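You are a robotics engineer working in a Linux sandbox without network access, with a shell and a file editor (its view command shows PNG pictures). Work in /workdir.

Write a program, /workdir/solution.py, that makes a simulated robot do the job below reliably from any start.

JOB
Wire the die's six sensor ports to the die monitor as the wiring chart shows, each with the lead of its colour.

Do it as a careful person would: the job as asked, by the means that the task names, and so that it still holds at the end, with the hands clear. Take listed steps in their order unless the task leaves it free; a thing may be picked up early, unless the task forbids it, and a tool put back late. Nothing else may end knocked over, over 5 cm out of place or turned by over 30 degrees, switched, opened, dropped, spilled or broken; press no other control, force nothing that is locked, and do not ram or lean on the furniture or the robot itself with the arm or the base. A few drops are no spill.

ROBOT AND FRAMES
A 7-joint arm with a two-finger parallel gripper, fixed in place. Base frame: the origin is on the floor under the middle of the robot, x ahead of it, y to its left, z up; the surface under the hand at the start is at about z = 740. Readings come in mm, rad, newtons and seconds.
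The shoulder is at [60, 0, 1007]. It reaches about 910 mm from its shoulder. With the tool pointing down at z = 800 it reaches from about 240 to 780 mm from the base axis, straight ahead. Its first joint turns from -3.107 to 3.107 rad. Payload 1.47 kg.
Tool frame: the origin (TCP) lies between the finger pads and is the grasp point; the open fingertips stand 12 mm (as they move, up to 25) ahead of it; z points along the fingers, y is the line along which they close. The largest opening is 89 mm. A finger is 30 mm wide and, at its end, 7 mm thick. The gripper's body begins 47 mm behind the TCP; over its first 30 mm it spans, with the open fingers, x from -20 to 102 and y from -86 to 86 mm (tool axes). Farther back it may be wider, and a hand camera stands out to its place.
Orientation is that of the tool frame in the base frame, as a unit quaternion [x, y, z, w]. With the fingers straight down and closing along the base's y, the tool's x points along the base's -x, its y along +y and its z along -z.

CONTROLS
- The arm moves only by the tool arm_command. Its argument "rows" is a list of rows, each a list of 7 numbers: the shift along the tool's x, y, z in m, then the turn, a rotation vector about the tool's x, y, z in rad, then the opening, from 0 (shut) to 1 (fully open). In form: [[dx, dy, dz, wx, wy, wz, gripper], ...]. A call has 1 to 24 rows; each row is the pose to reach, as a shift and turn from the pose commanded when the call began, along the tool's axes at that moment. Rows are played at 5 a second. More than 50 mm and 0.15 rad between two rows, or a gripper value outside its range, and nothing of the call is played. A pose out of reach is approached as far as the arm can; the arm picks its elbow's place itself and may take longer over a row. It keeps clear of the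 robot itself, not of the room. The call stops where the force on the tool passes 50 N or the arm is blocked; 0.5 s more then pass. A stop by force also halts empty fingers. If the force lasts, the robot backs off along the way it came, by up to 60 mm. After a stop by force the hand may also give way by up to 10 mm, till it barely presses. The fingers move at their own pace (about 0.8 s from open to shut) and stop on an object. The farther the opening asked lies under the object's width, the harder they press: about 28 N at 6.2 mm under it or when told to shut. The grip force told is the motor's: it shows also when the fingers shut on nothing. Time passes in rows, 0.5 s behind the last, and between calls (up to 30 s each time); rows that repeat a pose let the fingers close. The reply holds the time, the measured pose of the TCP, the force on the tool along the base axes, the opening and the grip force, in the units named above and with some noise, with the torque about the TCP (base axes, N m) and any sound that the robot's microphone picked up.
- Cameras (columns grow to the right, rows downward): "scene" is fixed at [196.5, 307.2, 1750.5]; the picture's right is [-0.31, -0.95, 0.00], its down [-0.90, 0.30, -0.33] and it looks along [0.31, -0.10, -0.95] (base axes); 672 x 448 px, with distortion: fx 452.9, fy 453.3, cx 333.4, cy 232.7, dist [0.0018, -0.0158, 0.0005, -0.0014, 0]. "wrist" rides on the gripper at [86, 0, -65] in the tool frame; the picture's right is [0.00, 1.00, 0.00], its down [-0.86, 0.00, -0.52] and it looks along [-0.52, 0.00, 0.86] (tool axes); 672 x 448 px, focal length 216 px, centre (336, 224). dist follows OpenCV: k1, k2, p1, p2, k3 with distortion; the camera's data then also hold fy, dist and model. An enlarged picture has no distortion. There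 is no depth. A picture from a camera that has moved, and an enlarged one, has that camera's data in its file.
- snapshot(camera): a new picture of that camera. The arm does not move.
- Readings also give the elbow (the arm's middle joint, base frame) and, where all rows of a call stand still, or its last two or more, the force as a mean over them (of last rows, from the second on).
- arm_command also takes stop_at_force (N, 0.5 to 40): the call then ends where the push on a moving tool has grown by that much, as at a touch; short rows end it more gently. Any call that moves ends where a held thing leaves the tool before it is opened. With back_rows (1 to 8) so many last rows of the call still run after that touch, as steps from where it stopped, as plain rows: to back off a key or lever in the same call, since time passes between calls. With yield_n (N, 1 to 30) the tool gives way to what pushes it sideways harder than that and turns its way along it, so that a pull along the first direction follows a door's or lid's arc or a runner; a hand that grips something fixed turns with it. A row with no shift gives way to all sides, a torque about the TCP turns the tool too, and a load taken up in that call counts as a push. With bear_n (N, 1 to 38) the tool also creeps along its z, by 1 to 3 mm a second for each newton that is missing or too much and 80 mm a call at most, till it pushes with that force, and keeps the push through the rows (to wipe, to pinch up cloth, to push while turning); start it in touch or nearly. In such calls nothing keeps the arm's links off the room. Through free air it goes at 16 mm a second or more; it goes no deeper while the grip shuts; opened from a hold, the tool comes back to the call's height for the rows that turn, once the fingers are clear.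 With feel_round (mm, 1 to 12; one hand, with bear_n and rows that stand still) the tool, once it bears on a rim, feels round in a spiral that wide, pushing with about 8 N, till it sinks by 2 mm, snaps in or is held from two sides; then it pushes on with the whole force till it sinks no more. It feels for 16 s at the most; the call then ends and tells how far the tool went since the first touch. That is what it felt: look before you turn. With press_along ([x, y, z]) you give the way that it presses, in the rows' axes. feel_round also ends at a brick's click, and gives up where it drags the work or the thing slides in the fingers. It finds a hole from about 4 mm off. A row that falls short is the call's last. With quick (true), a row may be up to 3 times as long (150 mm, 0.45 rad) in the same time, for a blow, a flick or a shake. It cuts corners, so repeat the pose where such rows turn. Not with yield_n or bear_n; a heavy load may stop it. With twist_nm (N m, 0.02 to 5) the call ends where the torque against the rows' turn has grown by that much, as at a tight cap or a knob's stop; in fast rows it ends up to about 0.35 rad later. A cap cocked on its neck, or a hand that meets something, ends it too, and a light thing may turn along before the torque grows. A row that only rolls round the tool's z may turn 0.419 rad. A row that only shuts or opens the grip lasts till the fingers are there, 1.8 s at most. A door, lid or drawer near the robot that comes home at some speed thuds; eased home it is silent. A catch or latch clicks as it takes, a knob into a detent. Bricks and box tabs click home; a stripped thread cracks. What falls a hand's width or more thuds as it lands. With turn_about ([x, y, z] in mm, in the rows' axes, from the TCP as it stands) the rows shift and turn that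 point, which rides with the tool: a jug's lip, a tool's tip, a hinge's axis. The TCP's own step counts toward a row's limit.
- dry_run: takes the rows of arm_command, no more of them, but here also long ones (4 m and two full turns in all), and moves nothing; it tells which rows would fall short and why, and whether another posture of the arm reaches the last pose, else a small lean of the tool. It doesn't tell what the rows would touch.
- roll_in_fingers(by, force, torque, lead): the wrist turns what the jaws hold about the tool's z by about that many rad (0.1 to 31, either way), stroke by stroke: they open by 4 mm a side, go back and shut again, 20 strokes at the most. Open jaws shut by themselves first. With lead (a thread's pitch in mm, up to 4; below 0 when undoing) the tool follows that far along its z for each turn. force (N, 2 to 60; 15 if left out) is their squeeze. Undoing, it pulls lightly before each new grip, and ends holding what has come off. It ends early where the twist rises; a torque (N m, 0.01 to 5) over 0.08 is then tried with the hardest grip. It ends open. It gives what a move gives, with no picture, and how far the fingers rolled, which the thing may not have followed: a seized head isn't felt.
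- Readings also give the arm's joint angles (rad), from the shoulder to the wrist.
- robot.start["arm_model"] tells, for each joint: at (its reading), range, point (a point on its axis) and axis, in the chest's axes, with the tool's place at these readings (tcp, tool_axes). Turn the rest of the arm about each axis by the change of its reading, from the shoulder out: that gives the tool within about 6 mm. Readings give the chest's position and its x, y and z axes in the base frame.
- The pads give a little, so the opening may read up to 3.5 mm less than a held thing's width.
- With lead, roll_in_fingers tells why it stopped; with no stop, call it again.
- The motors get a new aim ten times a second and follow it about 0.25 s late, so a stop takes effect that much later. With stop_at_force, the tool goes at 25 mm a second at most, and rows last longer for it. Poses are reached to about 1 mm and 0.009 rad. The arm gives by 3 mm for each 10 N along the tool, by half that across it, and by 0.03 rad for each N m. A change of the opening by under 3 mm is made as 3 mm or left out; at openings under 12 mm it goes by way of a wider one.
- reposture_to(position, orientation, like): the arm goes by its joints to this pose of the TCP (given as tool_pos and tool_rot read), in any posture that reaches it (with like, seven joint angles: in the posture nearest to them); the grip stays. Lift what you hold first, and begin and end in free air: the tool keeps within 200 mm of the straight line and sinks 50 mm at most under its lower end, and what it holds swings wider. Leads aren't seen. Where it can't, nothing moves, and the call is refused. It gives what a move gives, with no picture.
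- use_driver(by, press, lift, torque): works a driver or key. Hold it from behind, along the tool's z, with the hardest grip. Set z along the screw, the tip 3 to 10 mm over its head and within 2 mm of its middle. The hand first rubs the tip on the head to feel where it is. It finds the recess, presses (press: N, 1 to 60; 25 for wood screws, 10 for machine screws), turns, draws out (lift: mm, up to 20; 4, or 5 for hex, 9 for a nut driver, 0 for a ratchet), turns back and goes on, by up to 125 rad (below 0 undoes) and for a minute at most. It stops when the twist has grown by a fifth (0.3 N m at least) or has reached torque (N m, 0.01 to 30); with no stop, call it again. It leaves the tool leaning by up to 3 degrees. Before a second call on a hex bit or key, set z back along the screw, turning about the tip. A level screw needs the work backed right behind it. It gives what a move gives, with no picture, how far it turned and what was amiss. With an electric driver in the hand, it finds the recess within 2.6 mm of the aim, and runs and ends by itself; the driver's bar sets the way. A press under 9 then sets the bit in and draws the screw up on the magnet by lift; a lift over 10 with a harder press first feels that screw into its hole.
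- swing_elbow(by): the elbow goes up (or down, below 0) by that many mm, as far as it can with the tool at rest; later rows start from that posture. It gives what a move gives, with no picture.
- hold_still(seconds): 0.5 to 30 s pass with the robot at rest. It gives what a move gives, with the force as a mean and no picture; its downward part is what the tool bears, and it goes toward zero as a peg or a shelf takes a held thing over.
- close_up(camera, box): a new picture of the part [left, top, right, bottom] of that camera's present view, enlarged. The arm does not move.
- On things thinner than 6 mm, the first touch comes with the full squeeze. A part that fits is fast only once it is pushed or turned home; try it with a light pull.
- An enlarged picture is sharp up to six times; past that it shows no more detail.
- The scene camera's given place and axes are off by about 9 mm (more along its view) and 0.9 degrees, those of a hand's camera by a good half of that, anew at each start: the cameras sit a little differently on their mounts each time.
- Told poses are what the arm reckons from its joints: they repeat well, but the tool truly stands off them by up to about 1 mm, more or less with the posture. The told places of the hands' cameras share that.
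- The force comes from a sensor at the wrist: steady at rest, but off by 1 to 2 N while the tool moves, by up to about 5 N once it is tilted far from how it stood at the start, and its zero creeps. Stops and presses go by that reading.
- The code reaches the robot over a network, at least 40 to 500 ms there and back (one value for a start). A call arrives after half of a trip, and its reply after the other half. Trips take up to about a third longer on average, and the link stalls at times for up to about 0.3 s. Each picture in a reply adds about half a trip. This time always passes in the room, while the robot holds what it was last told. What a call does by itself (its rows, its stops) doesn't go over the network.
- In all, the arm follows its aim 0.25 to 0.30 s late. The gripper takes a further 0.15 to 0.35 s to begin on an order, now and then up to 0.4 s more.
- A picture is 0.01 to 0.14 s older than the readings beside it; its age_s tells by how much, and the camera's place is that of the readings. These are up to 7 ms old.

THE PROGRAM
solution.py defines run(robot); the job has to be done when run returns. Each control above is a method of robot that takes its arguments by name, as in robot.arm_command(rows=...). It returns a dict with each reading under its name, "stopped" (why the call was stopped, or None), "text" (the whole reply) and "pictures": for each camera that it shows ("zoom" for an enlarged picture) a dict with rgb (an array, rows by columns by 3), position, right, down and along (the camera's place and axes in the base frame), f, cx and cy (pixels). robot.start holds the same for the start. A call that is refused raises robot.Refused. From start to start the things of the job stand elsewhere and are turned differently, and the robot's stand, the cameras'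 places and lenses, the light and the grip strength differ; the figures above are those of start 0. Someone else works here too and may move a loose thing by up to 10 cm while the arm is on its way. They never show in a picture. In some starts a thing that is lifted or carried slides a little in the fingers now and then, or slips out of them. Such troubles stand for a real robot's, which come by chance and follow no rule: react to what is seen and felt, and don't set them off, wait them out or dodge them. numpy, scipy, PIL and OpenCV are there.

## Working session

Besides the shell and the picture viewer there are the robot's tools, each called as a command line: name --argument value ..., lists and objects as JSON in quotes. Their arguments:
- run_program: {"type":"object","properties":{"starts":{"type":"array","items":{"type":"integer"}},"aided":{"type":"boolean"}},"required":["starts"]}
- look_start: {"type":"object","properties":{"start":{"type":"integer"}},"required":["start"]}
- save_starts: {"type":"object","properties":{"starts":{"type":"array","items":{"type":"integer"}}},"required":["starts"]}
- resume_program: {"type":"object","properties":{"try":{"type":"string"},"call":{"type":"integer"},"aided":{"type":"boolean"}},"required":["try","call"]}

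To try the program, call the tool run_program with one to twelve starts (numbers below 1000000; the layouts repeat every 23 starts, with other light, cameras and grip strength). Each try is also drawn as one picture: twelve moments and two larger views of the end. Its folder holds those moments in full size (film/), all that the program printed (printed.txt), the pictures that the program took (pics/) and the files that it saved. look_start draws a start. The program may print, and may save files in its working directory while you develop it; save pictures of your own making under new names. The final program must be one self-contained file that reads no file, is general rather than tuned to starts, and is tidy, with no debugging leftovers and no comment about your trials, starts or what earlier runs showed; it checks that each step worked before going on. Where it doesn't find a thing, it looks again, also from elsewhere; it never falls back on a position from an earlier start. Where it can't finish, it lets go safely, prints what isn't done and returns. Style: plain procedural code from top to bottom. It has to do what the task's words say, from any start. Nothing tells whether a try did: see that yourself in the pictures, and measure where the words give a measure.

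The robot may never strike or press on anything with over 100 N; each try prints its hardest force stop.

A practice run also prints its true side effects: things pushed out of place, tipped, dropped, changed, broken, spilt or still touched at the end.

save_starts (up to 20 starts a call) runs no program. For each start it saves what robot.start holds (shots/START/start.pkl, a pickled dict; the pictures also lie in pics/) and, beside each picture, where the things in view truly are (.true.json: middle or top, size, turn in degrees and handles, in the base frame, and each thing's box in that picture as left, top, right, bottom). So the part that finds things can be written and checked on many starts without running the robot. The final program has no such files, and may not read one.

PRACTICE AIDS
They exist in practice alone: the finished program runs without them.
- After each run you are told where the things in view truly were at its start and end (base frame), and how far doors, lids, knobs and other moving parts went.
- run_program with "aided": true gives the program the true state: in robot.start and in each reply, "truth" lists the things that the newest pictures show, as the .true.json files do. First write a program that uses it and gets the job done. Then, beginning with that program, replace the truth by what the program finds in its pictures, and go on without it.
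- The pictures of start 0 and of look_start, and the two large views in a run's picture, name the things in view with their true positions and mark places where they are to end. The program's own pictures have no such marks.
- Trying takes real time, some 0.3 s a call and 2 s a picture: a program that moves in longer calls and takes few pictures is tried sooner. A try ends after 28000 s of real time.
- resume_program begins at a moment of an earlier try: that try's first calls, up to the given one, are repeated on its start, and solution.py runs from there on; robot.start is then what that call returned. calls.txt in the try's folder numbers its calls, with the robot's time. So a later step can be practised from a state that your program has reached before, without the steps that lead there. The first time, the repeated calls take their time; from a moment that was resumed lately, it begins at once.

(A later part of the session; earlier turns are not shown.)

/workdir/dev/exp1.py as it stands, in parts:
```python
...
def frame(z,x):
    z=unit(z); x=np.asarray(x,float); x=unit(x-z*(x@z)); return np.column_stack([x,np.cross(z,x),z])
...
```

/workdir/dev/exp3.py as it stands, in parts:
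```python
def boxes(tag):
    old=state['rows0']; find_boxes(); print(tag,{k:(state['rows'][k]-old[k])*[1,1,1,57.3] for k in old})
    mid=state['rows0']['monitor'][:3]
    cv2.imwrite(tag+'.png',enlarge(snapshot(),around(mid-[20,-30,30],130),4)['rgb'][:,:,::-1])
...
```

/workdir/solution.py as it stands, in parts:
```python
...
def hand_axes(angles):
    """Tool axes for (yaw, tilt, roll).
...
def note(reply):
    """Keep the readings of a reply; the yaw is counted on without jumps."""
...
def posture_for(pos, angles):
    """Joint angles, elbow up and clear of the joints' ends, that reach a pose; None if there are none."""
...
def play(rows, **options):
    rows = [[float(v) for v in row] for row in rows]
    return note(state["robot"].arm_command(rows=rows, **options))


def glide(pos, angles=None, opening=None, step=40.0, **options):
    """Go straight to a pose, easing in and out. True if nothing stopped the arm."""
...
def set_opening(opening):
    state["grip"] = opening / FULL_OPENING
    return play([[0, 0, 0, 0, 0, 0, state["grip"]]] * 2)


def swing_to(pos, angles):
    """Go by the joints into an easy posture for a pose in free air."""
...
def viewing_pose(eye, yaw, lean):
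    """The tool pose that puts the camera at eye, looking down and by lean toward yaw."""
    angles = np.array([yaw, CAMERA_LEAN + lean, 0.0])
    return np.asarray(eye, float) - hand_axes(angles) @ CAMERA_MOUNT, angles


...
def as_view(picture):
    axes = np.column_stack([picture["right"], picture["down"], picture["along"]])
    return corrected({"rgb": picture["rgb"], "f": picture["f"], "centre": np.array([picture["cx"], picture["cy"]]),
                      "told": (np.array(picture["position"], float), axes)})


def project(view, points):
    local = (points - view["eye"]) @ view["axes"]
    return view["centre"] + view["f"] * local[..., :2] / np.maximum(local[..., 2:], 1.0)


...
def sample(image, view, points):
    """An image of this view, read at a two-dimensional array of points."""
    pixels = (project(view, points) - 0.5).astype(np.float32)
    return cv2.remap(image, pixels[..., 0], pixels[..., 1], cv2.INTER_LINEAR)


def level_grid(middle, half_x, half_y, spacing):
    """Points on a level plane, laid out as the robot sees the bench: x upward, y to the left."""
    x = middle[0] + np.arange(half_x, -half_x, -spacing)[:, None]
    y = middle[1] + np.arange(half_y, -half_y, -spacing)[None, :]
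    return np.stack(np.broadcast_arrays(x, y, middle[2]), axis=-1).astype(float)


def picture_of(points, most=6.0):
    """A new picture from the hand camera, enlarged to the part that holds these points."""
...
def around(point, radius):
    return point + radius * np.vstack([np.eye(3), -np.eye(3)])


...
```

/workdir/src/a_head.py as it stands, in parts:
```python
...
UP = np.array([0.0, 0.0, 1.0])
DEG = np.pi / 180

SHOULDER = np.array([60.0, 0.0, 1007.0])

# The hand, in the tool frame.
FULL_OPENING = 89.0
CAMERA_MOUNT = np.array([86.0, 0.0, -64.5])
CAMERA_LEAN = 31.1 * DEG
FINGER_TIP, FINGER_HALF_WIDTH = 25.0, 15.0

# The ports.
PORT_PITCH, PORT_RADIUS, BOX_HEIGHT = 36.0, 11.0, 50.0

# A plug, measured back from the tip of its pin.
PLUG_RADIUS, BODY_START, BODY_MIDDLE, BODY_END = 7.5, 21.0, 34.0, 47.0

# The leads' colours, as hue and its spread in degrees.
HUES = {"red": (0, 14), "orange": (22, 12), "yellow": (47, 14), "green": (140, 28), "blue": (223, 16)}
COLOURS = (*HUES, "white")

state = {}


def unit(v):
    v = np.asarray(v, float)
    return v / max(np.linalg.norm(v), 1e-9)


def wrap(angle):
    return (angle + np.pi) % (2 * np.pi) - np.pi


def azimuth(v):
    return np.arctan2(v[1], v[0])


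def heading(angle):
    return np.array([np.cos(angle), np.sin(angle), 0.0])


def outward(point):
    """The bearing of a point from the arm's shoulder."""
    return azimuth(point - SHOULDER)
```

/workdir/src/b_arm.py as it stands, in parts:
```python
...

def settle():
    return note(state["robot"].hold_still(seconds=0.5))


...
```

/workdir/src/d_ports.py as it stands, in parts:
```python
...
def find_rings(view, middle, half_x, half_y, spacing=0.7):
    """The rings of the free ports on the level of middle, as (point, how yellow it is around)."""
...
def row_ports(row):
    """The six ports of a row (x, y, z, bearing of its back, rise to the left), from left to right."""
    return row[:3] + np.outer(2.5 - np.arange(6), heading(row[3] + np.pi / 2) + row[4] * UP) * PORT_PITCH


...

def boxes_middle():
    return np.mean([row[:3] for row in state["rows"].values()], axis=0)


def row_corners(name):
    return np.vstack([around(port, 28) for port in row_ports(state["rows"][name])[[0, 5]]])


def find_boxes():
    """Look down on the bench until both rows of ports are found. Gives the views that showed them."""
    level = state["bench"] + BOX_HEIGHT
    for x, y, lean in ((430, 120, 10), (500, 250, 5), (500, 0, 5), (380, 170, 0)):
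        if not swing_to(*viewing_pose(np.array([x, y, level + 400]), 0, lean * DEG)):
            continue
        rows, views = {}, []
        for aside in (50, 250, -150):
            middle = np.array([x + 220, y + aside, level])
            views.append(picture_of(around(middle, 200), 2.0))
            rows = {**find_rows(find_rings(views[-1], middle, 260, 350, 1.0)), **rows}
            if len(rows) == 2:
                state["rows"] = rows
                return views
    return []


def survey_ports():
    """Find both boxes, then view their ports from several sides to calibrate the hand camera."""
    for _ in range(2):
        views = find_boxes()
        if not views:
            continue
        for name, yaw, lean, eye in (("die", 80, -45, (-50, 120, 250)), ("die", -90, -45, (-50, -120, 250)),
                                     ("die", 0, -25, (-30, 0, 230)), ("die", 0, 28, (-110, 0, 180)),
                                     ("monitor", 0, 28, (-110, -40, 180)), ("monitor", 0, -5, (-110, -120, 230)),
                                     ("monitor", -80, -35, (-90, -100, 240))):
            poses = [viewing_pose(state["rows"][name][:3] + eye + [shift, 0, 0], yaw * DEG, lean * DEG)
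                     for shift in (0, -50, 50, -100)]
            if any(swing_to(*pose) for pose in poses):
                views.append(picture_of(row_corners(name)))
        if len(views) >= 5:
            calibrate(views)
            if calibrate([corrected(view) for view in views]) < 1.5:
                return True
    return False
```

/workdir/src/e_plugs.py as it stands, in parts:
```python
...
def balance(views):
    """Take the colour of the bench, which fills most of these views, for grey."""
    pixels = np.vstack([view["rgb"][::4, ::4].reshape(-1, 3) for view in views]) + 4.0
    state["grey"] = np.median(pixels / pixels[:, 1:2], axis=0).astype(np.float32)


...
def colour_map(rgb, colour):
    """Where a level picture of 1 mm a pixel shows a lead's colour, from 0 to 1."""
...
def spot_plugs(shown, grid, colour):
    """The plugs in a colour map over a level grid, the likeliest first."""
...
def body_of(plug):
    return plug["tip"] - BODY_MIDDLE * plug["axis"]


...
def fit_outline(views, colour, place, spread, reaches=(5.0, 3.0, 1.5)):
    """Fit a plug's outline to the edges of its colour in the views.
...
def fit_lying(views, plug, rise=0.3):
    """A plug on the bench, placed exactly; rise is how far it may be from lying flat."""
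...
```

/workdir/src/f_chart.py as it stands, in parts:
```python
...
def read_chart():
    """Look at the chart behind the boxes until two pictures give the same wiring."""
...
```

```bash
cd /workdir && python3 - <<'E'
s=open('src/a_head.py').read()
a=s.index('SHOULDER ='); b=s.index("# The leads' colours")
s=s[:a]+'''SHOULDER = np.array([60.0, 0.0, 1007.0])

# The hand, in the tool frame. Each slice of it is (z, half its size in x, how far it stands out from the opening).
FULL_OPENING, PLUG_OPENING = 89.0, 23.0
CAMERA_MOUNT, CAMERA_LEAN = np.array([86.0, 0.0, -64.5]), 31.1 * DEG
FINGER_CORNER = np.array([15.0, 0.0, 25.0])
HAND_SLICES = np.array([(-95, 40, 45), (-47, 22, 42), (-36, 15, 35), (-20, 15, 20), (0, 15, 12), (5, 15, 7), (25, 15, 7)])

# The boxes: front, back and half length, from the middle of the row of ports.
BOXES = {"die": (-42.0, 90.0, 124.0), "monitor": (-38.0, 51.0, 116.0)}
BOX_HEIGHT, PORT_PITCH, PORT_RADIUS, PORT_DEPTH = 49.4, 36.0, 11.0, 9.0

# A plug, measured back from the tip of its pin, and how the hand holds it.
PLUG_RADIUS, BODY_START, BODY_MIDDLE, BODY_END = 7.5, 21.0, 33.2, 45.4
GRIP_TILT, GRIP_BACK = 25 * DEG, 44.0

# How far a loose plug lies from its lead's other plug, and from the port which that one is in.
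LEAD_SPAN, PORT_SPAN = 505.0, 410.0

'''+s[b:]
open('src/a_head.py','w').write(s)

s=open('src/d_ports.py').read()
s=s.replace('def boxes_middle():','''def free_ports(name):
    return sorted(ports[name] for colour, ports in state["wiring"].items() if (colour, name) not in state["plugged"])


def track_row(name, view, slack):
    """Follow a box by the rings of its free ports, if it stands more than slack off. True if they show its place."""
    row, free = state["rows"][name], free_ports(name)
    rings = np.array([point[0] + 1j * point[1] for point, tint in find_rings(view, row[:3], 140, 220)
                      if (tint > 0.25) == (name == "die")])
    if not free or not len(rings):
        return False
    along = 1j * (2.5 - np.array(free)) * PORT_PITCH
    middle, turn = row[0] + 1j * row[1], np.exp(1j * row[3])
    turns = [turn] + [(a - b) / (along[0] - along[-1]) for a in rings for b in rings if a != b and len(free) > 1]
    places = [(middle, turn)] + [(ring - t / abs(t) * along[0], t / abs(t)) for t in turns for ring in rings
                                 if abs(t / turn - 1) < 0.7]
    best = None
    for centre, way in places:
        gaps = rings - (centre + way * along)[:, None]
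        gaps = gaps[np.arange(len(free)), np.abs(gaps).argmin(axis=1)]
        seen = np.abs(gaps) < 7
        moved = abs(centre - middle) + 100 * abs(way - turn)
        if seen.any() and (moved == 0 or seen.all()) and moved < 190 and (not best or seen.sum() - moved / 200 > best[0]):
            best = (seen.sum() - moved / 200, centre, way, along[seen], (centre + way * along + gaps)[seen])
    if not best:
        return False
    _, centre, way, along, found = best
    if np.ptp(along.imag) > 1.5 * PORT_PITCH:
        way = np.exp(1j * np.angle(np.vdot(along - along.mean(), found)))
    centre = (found - way * along).mean()
    if abs(centre - middle) + 60 * abs(way - turn) > slack:
        state["rows"][name] = np.array([centre.real, centre.imag, row[2], np.angle(way), row[4]])
    return True


def box_frame(name, points):
    """Points as (behind the row, to its left, over the bench)."""
    row = state["rows"][name]
    return (points - [*row[:2], state["bench"]]) @ np.column_stack([heading(row[3]), heading(row[3] + np.pi / 2), UP])


def box_gap(points):
    """How far points are from the boxes, the plugs that stand in them and the chart behind them."""
    gap = boxes_middle()[0] + 90 - points[..., 0] + np.clip(np.abs(points[..., 1] - boxes_middle()[1]) - 330, 0, None)
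    for name, (front, back, half) in BOXES.items():
        local = box_frame(name, points)
        solids = [([front, -half, 0], [back, half, BOX_HEIGHT])]
        if any(box == name for _, box in state["plugged"]):
            solids.append(([-8, -100, 0], [8, 100, BOX_HEIGHT + 70]))
        for low, high in solids:
            gap = np.minimum(gap, np.linalg.norm(local - np.clip(local, low, high), axis=-1))
    return gap


def boxes_middle():''')
s=s.replace("                views.append(picture_of(row_corners(name)))","                settle()\n                views.append(picture_of(row_corners(name)))")
s=s.replace("        rows, views = {}, []\n","        settle()\n        rows, views = {}, []\n")
open('src/d_ports.py','w').write(s)
E
cat > src/g_bench.py <<'E'
# ---------------------------------------------------------------- what lies on the bench

def open_ends(colour):
    """The boxes that a lead is still to be plugged into."""
    return [name for name in BOXES if (colour, name) not in state["plugged"]]


def port_of(colour, name):
    return row_ports(state["rows"][name])[state["wiring"][colour][name]]


def bench_in(view, grid):
    """Which points of a level grid a view shows, with no box in the way."""
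    hidden = np.zeros(view["rgb"].shape[:2], np.uint8)
    for name, (front, back, half) in BOXES.items():
        row = state["rows"][name]
        corners = np.array([row[:3] + a * heading(row[3]) + b * heading(row[3] + np.pi / 2) - c * UP
                            for a in (front, back) for b in (-half, half) for c in (0, BOX_HEIGHT)])
        if ((corners - view["eye"]) @ view["axes"][:, 2]).min() > 20:
            cv2.fillConvexPoly(hidden, cv2.convexHull(project(view, corners).astype(np.int32)), 255)
    return sample(255 - hidden, view, grid) == 255


def map_leads(views, grid):
    """The unfinished leads in a level grid of 1 mm: their colour maps, their plugs and the room around them."""
    top, seen = np.zeros(grid.shape, np.uint8), np.zeros(grid.shape[:2], bool)
    for view in views:
        shown = sample(np.full(view["rgb"].shape[:2], 255, np.uint8), view, grid) == 255
        top[shown], seen[shown] = sample(view["rgb"], view, grid)[shown], bench_in(view, grid)[shown]
    seen &= grid[..., 0] > state["front"] - 25
    top[~seen] = np.median(top[seen], axis=0) if seen.any() else 0
    scene = {"grid": grid, "masks": {}, "plugs": {}, "pieces": {}}
    for colour in filter(open_ends, COLOURS):
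        shown = colour_map(top, colour) * seen
        scene["plugs"][colour] = spot_plugs(shown, grid, colour)[:len(open_ends(colour))]
        mask = cv2.morphologyEx((shown > 0.5).astype(np.uint8), cv2.MORPH_OPEN, np.ones((3, 3)))
        _, labels, stats, _ = cv2.connectedComponentsWithStats(mask)
        long = np.flatnonzero(stats[1:, 2:4].max(axis=1) > 22) + 1
        scene["masks"][colour], scene["pieces"][colour] = np.isin(labels, long), len(long)
    scene["room"] = {}
    for colour in scene["masks"]:
        others = sum((mask for other, mask in scene["masks"].items() if other != colour), np.zeros(seen.shape))
        scene["room"][colour] = cv2.distanceTransform((others == 0).astype(np.uint8), cv2.DIST_L2, 3)
    return scene


def room_at(scene, colour, points):
    """How far points on the bench are from the leads of other colours."""
    cells = np.moveaxis((scene["grid"][0, 0] - points)[..., :2], -1, 0)
    return ndimage.map_coordinates(scene["room"][colour], cells.reshape(2, -1), order=1, cval=99).reshape(cells.shape[1:])


def survey_bench(aside=0.0):
    """Look down on the whole bench from over its middle, or from so far to the left of it."""
    middle = boxes_middle()
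    eye = middle + [-200, aside, 400]
    set_opening(FULL_OPENING)
    if not any(swing_to(*viewing_pose(eye + shift, -outward(eye), -9 * DEG))
               for shift in ([0, 0, 0], [-40, -aside / 3, -30], [30, 0, -40])):
        return None
    settle()
    halves = [middle + [-140, side, -BOX_HEIGHT] for side in (-270, 270)]
    views = [picture_of([half + [270, 290, 0], half - [230, 290, 0]]) for half in halves]
    if "grey" not in state:
        balance(views)
    for name, view in zip(BOXES, views):
        track_row(name, view, 8.0)
    return map_leads(views, level_grid([middle[0] - 150, middle[1], state["bench"] + PLUG_RADIUS], 260, 560, 1.0))


E
cat > src/h_hand.py <<'E'
# ---------------------------------------------------------------- handling a plug

def hand_points(opening):
    """Points on the surface of the fingers, the gripper's body and the camera, in the tool frame."""
    points = [(x, y, z) for x in (45, 70, 91, 112) for y in (-22, 0, 22) for z in (-100, -75, -52)]
    for z in np.arange(25, -96, -6):
        half, out = (np.interp(z, HAND_SLICES[:, 0], HAND_SLICES[:, k]) for k in (1, 2))
        points += [(x, side * (opening / 2 + out), z) for x in (-half, 0, half) for side in (-1, 0, 1)]
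    return np.array(points)


def grip_pose(plug, tilt, back=GRIP_BACK):
    """The pose that has the fingers' lowest corner on the bench beside a lying plug, so far back from its tip."""
    corner = (plug["tip"] - back * plug["axis"]) * [1, 1, 0] + state["bench"] * UP
    twist = np.clip(wrap(azimuth(-plug["axis"]) - outward(corner)), -172 * DEG, 172 * DEG)
    angles = np.array([outward(corner) + twist, -tilt, 0])
    return corner - hand_axes(angles) @ FINGER_CORNER, angles


def grip_tilt(plug):
    """The hand's tilt for taking a plug: the one for plugging it in, else upright, else None."""
    for tilt in (GRIP_TILT, 0.0):
        pos, angles = grip_pose(plug, tilt)
        if (box_gap(pos + hand_points(PLUG_OPENING) @ hand_axes(angles).T).min() > 4
                and posture_for(pos + 25 * UP, angles) is not None):
            return tilt
    return None


def finger_room(scene, plug, back=GRIP_BACK):
    """How far other leads keep from where the fingers come down beside a plug, and their plugs from the fingers."""
    across = np.cross(UP, plug["axis"])
    feet = np.array([plug["tip"] - (back - a) * plug["axis"] + side * b * across
                     for a in (-1, 3, 7) for b in (9, 12, 15) for side in (-1, 1)])
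    sides = np.array([plug["tip"] - a * plug["axis"] + side * 15 * across for a in (24, 34, 44) for side in (-1, 1)])
    room = room_at(scene, plug["colour"], feet).min()
    for other in sum(scene["plugs"].values(), []):
        if np.linalg.norm(other["tip"] - plug["tip"]) > 5:
            line = other["tip"] - np.outer([15, 25, 35, 42], other["axis"])
            room = min(room, np.linalg.norm(sides[:, None] - line, axis=2).min() - PLUG_RADIUS - 4)
    return room


def hover_over(pos, angles, height):
    """Bring the hand over a pose on the bench, farther out or in where it can't stand straight over it."""
    return any(swing_to(pos + height * UP + shift * heading(outward(pos)), angles) for shift in (0, 35, -35, 70, -70))


def look_closely(plug):
    """The plug near its expected place as the hand sees it now, and what lies around it."""
    settle()
    view = picture_of(around(body_of(plug), 60))
    scene = map_leads([view], level_grid([*body_of(plug)[:2], state["bench"] + PLUG_RADIUS], 110, 110, 1.0))
    near = [found for found in scene["plugs"][plug["colour"]] if np.linalg.norm(body_of(found) - body_of(plug)) < 60]
    if not near:
        return None, scene
    found = fit_lying([view], near[0], 2.0)
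    return (found if found["share"] > 0.5 else None), scene


def take(plug):
    """Take a lying plug by its body and lift it off the bench. True if the fingers hold it."""
    for _ in range(3):
        tilt = grip_tilt(plug)
        if tilt is None or not hover_over(*grip_pose(plug, tilt), 105):
            return False
        set_opening(PLUG_OPENING)
        expected, (plug, scene) = plug, look_closely(plug)
        if plug is None:
            return False
        if np.linalg.norm(plug["tip"] - expected["tip"]) < 20 and plug["axis"] @ expected["axis"] > 0.94:
            break
    tilt = grip_tilt(plug)
    if tilt is None:
        return False
    back = max((GRIP_BACK, GRIP_BACK - 4, GRIP_BACK + 3), key=lambda b: min(finger_room(scene, plug, b), 4))
    pos, angles = grip_pose(plug, tilt, back)
    glide(pos + 30 * UP, angles)
    glide(pos - 4 * UP, angles, step=4, stop_at_force=4)
    height = state["pos"][2] - pos[2]
    if height < 9:
        glide([*pos[:2], state["pos"][2] + 1.3], angles)
        if 12 < set_opening(0)["width"] < 19 and glide(state["pos"] + 30 * UP, angles, stop_at_force=6):
            state["held"] = dict(plug, tilt=tilt, back=back, height=height)
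            return holding()
    let_go()
    return False


def holding():
    return 11 < state["reply"]["width"] < 19


def let_go():
    """Open the fingers and lift them clear of the bench."""
    set_opening(PLUG_OPENING + 4)
    rise()


def rise():
    """Lift the hand over the boxes' height, and away from the robot where it is too near for that."""
    pos = state["pos"]
    spare = max(0.0, 270 - np.linalg.norm((pos - SHOULDER)[:2]))
    glide([*(pos + spare * heading(outward(pos)))[:2], max(pos[2], state["bench"] + 135)])


def see_held():
    """Where the held plug's tip and axis are in the tool frame; None if the picture doesn't show it."""
    held = state["held"]
    axis = np.array([-np.cos(held["tilt"]), 0, np.sin(held["tilt"])])
    across = np.array([-axis[2], 0, axis[0]])
    middle = FINGER_CORNER + (held["back"] - BODY_MIDDLE) * axis + (PLUG_RADIUS - 1.3) * across
    view = picture_of(around(state["pos"] + state["axes"] @ middle, 30))
    offset, axes, _ = state["camera"]
    axes = view["told"][1] @ axes.T
    pos, best = view["told"][0] - axes @ offset, None
    for along, over, turn in [(0, 0, 0)] + [(a, o, t) for a in (0, -7, 7) for o in (-3, 3) for t in (0, -0.3, 0.3)]:
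        def place(x):
            way = unit(axis * np.cos(turn + x[3]) + across * np.sin(turn + x[3]) + [0, x[4], 0])
            tip = middle + (along + x[0]) * axis + [0, x[1], 0] + (over + x[2]) * across + BODY_MIDDLE * way
            return pos + axes @ tip, axes @ way

        tip, way, share = fit_outline([view], held["colour"], place, np.array([5, 2, 3, 0.15, 0.015]), (4.0, 2.0, 1.0))
        if not best or share > best[2]:
            best = (axes.T @ (tip - pos), axes.T @ way, share)
        if share > 0.85:
            break
    return best[:2] if best[2] > 0.6 else None


def fit_for_port(grasp):
    """Whether a plug held like this can be pushed home without the fingers meeting the box."""
    if grasp is None:
        return False
    tip, axis = grasp
    spare = (tip - FINGER_CORNER * [-1, 0, 1]) @ axis - PORT_DEPTH
    return 12 * DEG < np.arcsin(axis[2]) < 45 * DEG and spare > 2


def carry_to(point, yaw, tilt):
    """Carry the held plug over the bench, in front of the boxes. False if its lead holds it back or it is lost."""
    start = state["pos"]
    line = start + np.linspace(0, 1, 20)[:, None] * (point - start)
    if box_gap(line * [1, 1, 0] + state["bench"] * UP).min() < 60:
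        front = np.array([min(start[0], boxes_middle()[0] - 150), start[1], max(start[2], point[2])])
        if not glide(front, stop_at_force=7) or not holding():
            return False
    angles = [outward(point) + wrap(yaw - outward(point)), -tilt, 0]
    return glide(point, angles, stop_at_force=7) and holding()


def set_down():
    """Lower the held plug onto the bench where the hand is, and let go of it."""
    angles = np.array([state["angles"][0], -state["held"]["tilt"], 0])
    low = state["bench"] - (hand_axes(angles) @ FINGER_CORNER)[2]
    glide([*state["pos"][:2], low + 30], angles, stop_at_force=10)
    glide([*state["pos"][:2], low - 3], angles, step=4, stop_at_force=4)
    glide(state["pos"] + 1.3 * UP, angles)
    let_go()


def lay(spot, axis):
    """Lay the held plug down at a spot, pointing along axis."""
    pos, angles = grip_pose({"tip": spot + BODY_MIDDLE * axis, "axis": axis}, state["held"]["tilt"])
    arrived = carry_to(pos + 45 * UP, angles[0], state["held"]["tilt"])
    set_down()
    return arrived


def upright_pose(grasp, tip, yaw):
    """The pose that has a held plug pointing straight down with its tip at that place."""
    angles = np.array([yaw, np.pi / 2 - np.arcsin(grasp[1][2]), 0])
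    return tip - hand_axes(angles) @ grasp[0], angles


def port_yaw(name, port):
    """The bearing from which the hand comes to a port: near the arm's own, and between the port's neighbours."""
    return np.clip(outward(port), state["rows"][name][3] - 28 * DEG, state["rows"][name][3] + 28 * DEG)


def stand_off(grasp, port):
    """Go to where the hand waits in front of a port."""
    return any(swing_to(*upright_pose(grasp, port - back * heading(outward(port)) + height * UP, outward(port)))
               for back, height in ((70, 60), (50, 70), (30, 85)))


def press(grasp, force, **options):
    """Push the held plug along its axis. True if it clicks."""
    rows = [[0, 0, 0, 0, 0, 0, state["grip"]]] * 8
    heard = str(play(rows, bear_n=force, press_along=grasp[1].tolist(), **options).get("heard"))
    return "snap" in heard or "click" in heard


def unload():
    """Lift the hand until it no longer presses down."""
    for _ in range(4):
        force = settle()["contact_force"][2] - state["weight"]
        if force < 2.5:
            return
        glide(state["pos"] + min(0.45 * force, 8) * UP)


def push_home(grasp, port):
    """Push the held plug, which hangs just over a port, into it. True if it has clicked in."""
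    state["weight"] = settle()["contact_force"][2]
    clicked = press(grasp, 18, feel_round=5)
    for force in (20, 26):
        sunk = port[2] - (state["pos"] + state["axes"] @ grasp[0])[2]
        if not clicked and sunk > 1 and holding():
            clicked = press(grasp, force)
    unload()
    return clicked


def leave_port():
    """Let go of a plug that stands in its port, and draw the hand back and up."""
    set_opening(PLUG_OPENING)
    glide(state["pos"] - 35 * state["axes"][:, 2], stop_at_force=8)
    glide(state["pos"] - 45 * heading(state["angles"][0]) + 45 * UP, stop_at_force=8)


def plug_in(name):
    """Bring the held plug to its port in a box and push it in. Where that fails, the plug is laid down again."""
    colour = state["held"]["colour"]
    port = port_of(colour, name)
    before = port - 180 * heading(outward(port)) + 75 * UP
    grasp = see_held()
    if not fit_for_port(grasp) or not carry_to(before, outward(port), 10 * DEG):
        return False
    for _ in range(3):
        if not stand_off(grasp, port) or not holding():
            break
        settle()
        track_row(name, picture_of(around(port, 110)), 0.0)
        port, grasp, known = port_of(colour, name), see_held(), grasp
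        if not fit_for_port(grasp):
            grasp = known
            break
        yaw = port_yaw(name, port)
        glide(*upright_pose(grasp, port - 45 * heading(yaw) + 25 * UP, yaw))
        if (glide(*upright_pose(grasp, port + 14 * UP, yaw), stop_at_force=10) and holding()
                and glide(*upright_pose(grasp, port + 3 * UP, yaw), stop_at_force=6) and push_home(grasp, port)):
            state["plugged"].add((colour, name))
            leave_port()
            return True
        glide(state["pos"] + 25 * UP, stop_at_force=10)
        glide(state["pos"] - 45 * heading(yaw) + 15 * UP)
    swing_to(before, np.array([outward(port), -10 * DEG, 0]))
    return False


E
cat > src/i_plan.py <<'E'
# ---------------------------------------------------------------- choosing the next step

def spot_cost(scene, colour, spots):
    """How bad these places are for a loose plug: 0 where it is in easy reach, safe on the bench and by itself."""
    middle, reach = boxes_middle(), np.linalg.norm((spots - SHOULDER)[..., :2], axis=-1)
    lacks = (75 - box_gap(spots), spots[..., 0] - middle[0] + 30, state["front"] + 5 - spots[..., 0],
             np.abs(spots[..., 1] - middle[1]) - 420, 215 - reach, reach - 720)
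    return 3 * np.clip(lacks, 0, None).sum(axis=0) + 0.5 * np.clip(30 - room_at(scene, colour, spots), 0, None)


def trailed(ends, anchors, span):
    """Where loose ends come to lie when their leads' other ends go to the anchors, and how slack that leaves them."""
    away = (ends - anchors) * [1, 1, 0]
    distance = np.linalg.norm(away, axis=-1, keepdims=True) + 1e-6
    return ends + away * (span / distance - 1), np.clip(span - distance[..., 0], 0, None)


def trail_cost(scene, colour, ends, name):
    """How badly a loose end will lie once its lead's other plug is in that box."""
    spots, slack = trailed(ends, port_of(colour, name), PORT_SPAN)
    drag = np.linalg.norm(spots - ends, axis=-1)
    return spot_cost(scene, colour, spots) + 0.05 * drag + 0.6 * np.clip(slack - 25, 0, None)


def other_end(scene, plug):
    """Where the other plug of a loose lead lies, or is likely to."""
    others = [other for other in scene["plugs"][plug["colour"]] if other is not plug]
    if others:
        return body_of(others[0])
    cable = scene["grid"][scene["masks"][plug["colour"]]] - body_of(plug)
    way = cable[np.linalg.norm(cable, axis=1).argmax()] if len(cable) else -plug["axis"]
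    return body_of(plug) + LEAD_SPAN * unit(way)


def best_spot(scene, plug):
    """Where to lay a plug so that its lead can be plugged in best: the cost, the spot and the plug's axis there."""
    colour, spots = plug["colour"], scene["grid"][::15, ::15].reshape(-1, 3)
    costs = spot_cost(scene, colour, spots) + 0.03 * np.linalg.norm(spots - body_of(plug), axis=1)
    if len(open_ends(colour)) == 1:
        port = port_of(colour, next(name for name in BOXES if name not in open_ends(colour)))
        ends = np.broadcast_to(port, spots.shape)
        costs += np.abs(np.linalg.norm((spots - port)[:, :2], axis=1) - PORT_SPAN + 20)
    else:
        ends, slack = trailed(other_end(scene, plug), spots, LEAD_SPAN)
        costs += 0.5 * slack + spot_cost(scene, colour, ends) / 2
        costs += np.min([trail_cost(scene, colour, end, name) for end in (spots, ends) for name in BOXES], axis=0)
    best = costs.argmin()
    return costs[best], spots[best], unit((spots[best] - ends[best]) * [1, 1, 0])


def choose(scene):
    """The next step, as a plug to take and the box to put it in (None to lay it elsewhere); None if there is none.

    A lead that is half plugged in comes first, then those that lie on top and in front of the others.
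    """
    steps = []
    for colour, plugs in scene["plugs"].items():
        for plug in plugs:
            tilt = grip_tilt(plug)
            if tilt is None:
                continue
            cost = 9 * np.clip(4 - finger_room(scene, plug), 0, None)
            cost += 60 * sum(np.linalg.norm(body_of(plug) - place) < 30 for place in state["failures"])
            if len(open_ends(colour)) == 1:
                steps.append((cost - 150, plug, open_ends(colour)[0] if tilt else None))
                continue
            end = other_end(scene, plug)
            cost += 25 * max(scene["pieces"][colour] - 1, 0) + 0.15 * (plug["tip"][0] + end[0] - 2 * state["front"])
            steps.append((cost + 60 + best_spot(scene, plug)[0], plug, None))
            if tilt and len(plugs) == 2:
                steps += [(cost + trail_cost(scene, colour, end, name), plug, name) for name in BOXES]
    return min(steps, key=lambda step: step[0])[1:] if steps else None


E
cat > src/z_run.py <<'E'
# ---------------------------------------------------------------- the job

def begin(robot):
    state.clear()
    state.update(robot=robot, model={key: np.array(value, float) for key, value in robot.start["arm_model"].items()},
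                 chest=np.array(robot.start["chest position"], float), grip=1.0, mount=np.zeros(6), bench=740.0,
                 front=-np.inf, plugged=set(), failures=[], wiring={})
    note(robot.start)
    lens = as_view(robot.start["pictures"]["wrist"])
    state["camera"] = (state["axes"].T @ (lens["eye"] - state["pos"]), state["axes"].T @ lens["axes"], lens)


def wire_all():
    for _ in range(30):
        if len(state["plugged"]) == 2 * len(COLOURS):
            return
        for aside in (0, 200, -200):
            scene = survey_bench(aside)
            step = scene and choose(scene)
            if step:
                break
        else:
            return
        plug, name = step
        if not take(plug):
            state["failures"].append(body_of(plug))
        elif name is None or not plug_in(name):
            if not lay(*best_spot(scene, plug)[1:]):
                state["failures"].append(body_of(plug))


def run(robot):
    begin(robot)
    if not survey_ports():
        print("Not done: the ports of the die and the monitor were not found.")
        return
    state["front"] = boxes_middle()[0] - 330
    scene = survey_bench()
    state["front"] = min(plug["tip"][0] for plug in sum(scene["plugs"].values(), []) if plug["score"] > 0.9)
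    state["wiring"] = read_chart()
    if not state["wiring"]:
        print("Not done: the wiring chart could not be read.")
        return
    wire_all()
E
cat > dev/dbg.py <<'E'


import pickle as _pk, time as _tm
np.set_printoptions(precision=1, suppress=True, linewidth=220)
_log = open('log.txt', 'w')
_n = [0]
def _say(*a):
    print(_n[0], '%.0fs' % state.get('reply', {}).get('time', 0), *a, file=_log, flush=True)
def _fmt(x):
    if isinstance(x, dict):
        if 'tip' in x: return '<%s %s %.0f %s>' % (x['colour'], np.round(body_of(x), 1), azimuth(x['axis']) / DEG, ' '.join('%s=%.2f' % (k[:3], x[k]) for k in ('score', 'share', 'height') if k in x))
        if 'plugs' in x: return 'scene(%s)' % ' '.join('%s%d/%d' % (c[0], len(p), x['pieces'][c]) for c, p in x['plugs'].items())
        if 'rgb' in x: return 'view'
        if 'tool_pos' in x: return 'reply'
        return str(x)
    if isinstance(x, (tuple, list)): return '(' + ', '.join(_fmt(v) for v in x) + ')'
    if isinstance(x, np.ndarray): return np.array2string(x, precision=2 if np.abs(x).max() < 4 else 1)
    if isinstance(x, float): return '%.2f' % x
    return str(x)
def _wrap(name, extra=None, only=None):
    if name not in globals(): return
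    f = globals()[name]
    def g(*a, **k):
        r = f(*a, **k)
        if only is None or only(r): _say(name, _fmt(a), k or '', '->', _fmt(r), extra(r) if extra else '')
        return r
    globals()[name] = g
def _rd(r):
    q = state['reply']; return 'pos %s F %s w %s stop %s heard %s' % (state['pos'], q['contact_force'], q['width'], q['stopped'], q.get('heard'))
for _f in ('choose', 'look_closely', 'plug_in', 'lay', 'survey_bench', 'push_home', 'carry_to', 'free_box', 'trapped_lead', 'seating', 'check_ports', 'reseat', 'unplug', 'shove'): _wrap(_f)
_wrap('take', lambda r: (_fmt(state.get('held')), state['reply']['width']) if r else _rd(r))
_wrap('see_held', lambda r: r and 'tilt %.1f' % (np.arcsin(r[1][2]) / DEG))
_wrap('press', _rd)
_wrap('glide', lambda r: (_rd(r), state['reply']['joint angles']), lambda r: not r and not (state['pos'][2] < 775 and state['reply']['stopped']))
_wrap('hop', _rd, lambda r: not r)
_wrap('track_row', lambda r: _fmt(list(state['rows'].values())), lambda r: not r)
_wrap('survey_ports', lambda r: (_fmt(state['mount'] * [1, 1, 1, 57.3, 57.3, 57.3]), _fmt([v * [1, 1, 1, 57.3, 180] for v in state.get('rows', {}).values()])))
_wrap('calibrate'); _wrap('read_chart')
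class _R:
    def __init__(s, r): s.r = r; s.Refused = r.Refused; s.start = r.start
    def __getattr__(s, k):
        f = getattr(s.r, k)
        def g(**a):
            try: q = f(**a)
            except s.r.Refused as e:
                _say('REFUSED', k, _fmt(np.array(a.get('position', [0.]))), str(e)[:100]); raise
            _n[0] += 1
            if q.get('heard') and k != 'arm_command' or 'thud' in str(q.get('heard')): _say('HEARD', k, q.get('heard'))
            if 'width' in q: _snaps[_n[0]] = {k: (set(v) if isinstance(v, set) else dict(v) if k in ('rows', 'held') else list(v) if isinstance(v, list) else v) for k, v in state.items() if k not in ('robot', 'reply', 'camera', 'model')}
            return q
        return g
_snaps = {}
def _dump(name, obj): _pk.dump(obj, open(name + '.pkl', 'wb'))
def _things(r):
    t = r.get('truth') or []
    return t['things'] if isinstance(t, dict) else t
_run0 = run
def run(robot):
    t = _tm.time()
    try: globals().get('_main', _run0)(_R(robot))
    finally:
        _dump('snaps', (_snaps, state.get('camera'), state.get('model')))
        print('plugged', len(state['plugged']), 'failures', len(state['failures']), 'real %.0f' % (_tm.time() - t))
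E
cat src/*.py dev/dbg.py > solution.py; mkdir -p /tmp/t && cd /tmp/t && python3 -c "exec(open('/workdir/solution.py').read())"
```

```text
(no output)
```

run_program --starts '[8,10]'

```text
start 8: the program ran to its end; ended at 3401 s after 1590 calls; force stops 0; side effects: none; picture: runs/014_start8/film.png
truly, at the start (base frame, mm): yellow lead middle [486.0, 180.0, 743.0]; yellow plug middle [486.0, 452.0, 747.0], turned 0.0 degrees; yellow plug middle [486.0, -92.0, 747.0], turned -180.0 degrees; blue lead middle [365.0, 168.0, 743.0]; blue plug middle [367.0, 420.0, 747.0], turned 180.0 degrees; blue plug middle [364.0, -84.0, 747.0], turned -1.0 degrees; red lead middle [570.0, 152.0, 743.0]; red plug middle [578.0, 424.0, 747.0], turned -2.0 degrees; red plug middle [559.0, -119.0, 747.0], turned 178.0 degrees; green lead middle [450.0, 169.0, 743.0]; green plug middle [449.0, 420.0, 747.0], turned 0.0 degrees; green plug middle [450.0, -83.0, 747.0], turned -179.0 degrees; white lead middle [550.0, 301.0, 743.0]; white plug middle [562.0, 553.0, 747.0], turned -3.0 degrees; white plug middle [538.0, 50.0, 747.0], turned 178.0 degrees; orange lead middle [420.0, 222.0, 743.0]
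truly, at the end (base frame, mm): yellow lead middle [465.0, 216.0, 746.0]; yellow plug middle [467.0, 487.0, 748.0], turned 3.0 degrees; yellow plug middle [434.0, -24.0, 748.0], turned 104.0 degrees; blue lead middle [520.0, 192.0, 745.0]; blue plug middle [444.0, 404.0, 748.0], turned 70.0 degrees; blue plug middle [529.0, -40.0, 747.0], turned 137.0 degrees; red lead middle [579.0, 174.0, 743.0]; red plug middle [563.0, 439.0, 748.0], turned 4.0 degrees; red plug middle [494.0, -61.0, 747.0], turned 138.0 degrees; green lead middle [699.0, 196.0, 860.0]; green plug middle [648.0, 372.0, 808.0], turned -3.0 degrees; green plug middle [648.0, 25.0, 808.0], turned 171.0 degrees; white lead middle [552.0, 302.0, 743.0]; white plug middle [565.0, 553.0, 748.0], turned -3.0 degrees; white plug middle [567.0, 51.0, 748.0], turned -172.0 degrees; orange lead middle [688.0, 137.0, 844.0]
plugged 4 failures 0 real 2886

start 10: the program ran to its end; ended at 2517 s after 1289 calls; force stops 0; side effects: none; picture: runs/014_start10/film.png
truly, at the start (base frame, mm): yellow lead middle [489.0, 328.0, 743.0]; yellow plug middle [508.0, 599.0, 747.0], turned -4.0 degrees; yellow plug middle [469.0, 57.0, 747.0], turned 176.0 degrees; blue lead middle [432.0, 339.0, 743.0]; blue plug middle [433.0, 591.0, 747.0], turned 180.0 degrees; blue plug middle [431.0, 87.0, 747.0], turned 0.0 degrees; red lead middle [562.0, 209.0, 743.0]; red plug middle [558.0, 481.0, 747.0], turned 1.0 degrees; red plug middle [564.0, -63.0, 747.0], turned -179.0 degrees; green lead middle [451.0, 208.0, 743.0]; green plug middle [458.0, 459.0, 747.0], turned -2.0 degrees; green plug middle [443.0, -44.0, 747.0], turned 179.0 degrees; white lead middle [506.0, 227.0, 743.0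]; white plug middle [505.0, 478.0, 747.0], turned 0.0 degrees; white plug middle [508.0, -25.0, 747.0], turned -179.0 degrees; orange lead middle [394.0, 219.0, 743.0]
truly, at the end (base frame, mm): yellow lead middle [456.0, 338.0, 747.0]; yellow plug middle [555.0, 562.0, 748.0], turned -84.0 degrees; yellow plug middle [338.0, 112.0, 747.0], turned 117.0 degrees; blue lead middle [535.0, 389.0, 769.0]; blue plug middle [353.0, 518.0, 748.0], turned -83.0 degrees; blue plug middle [569.0, 183.0, 754.0], turned -3.0 degrees; red lead middle [562.0, 208.0, 743.0]; red plug middle [557.0, 480.0, 748.0], turned 178.0 degrees; red plug middle [565.0, -63.0, 748.0], turned -180.0 degrees; green lead middle [628.0, 250.0, 829.0]; green plug middle [673.0, 418.0, 808.0], turned 24.0 degrees; green plug middle [627.0, 61.0, 808.0], turned -159.0 degrees; white lead middle [566.0, 188.0, 795.0]; white plug middle [404.0, 302.0, 748.0], turned 110.0 degrees; white plug middle [629.0, 25.0, 808.0], turned 178.0 degrees; orange lead middle [691.0, 175.0, 859.0]
plugged 5 failures 1 real 2406
```

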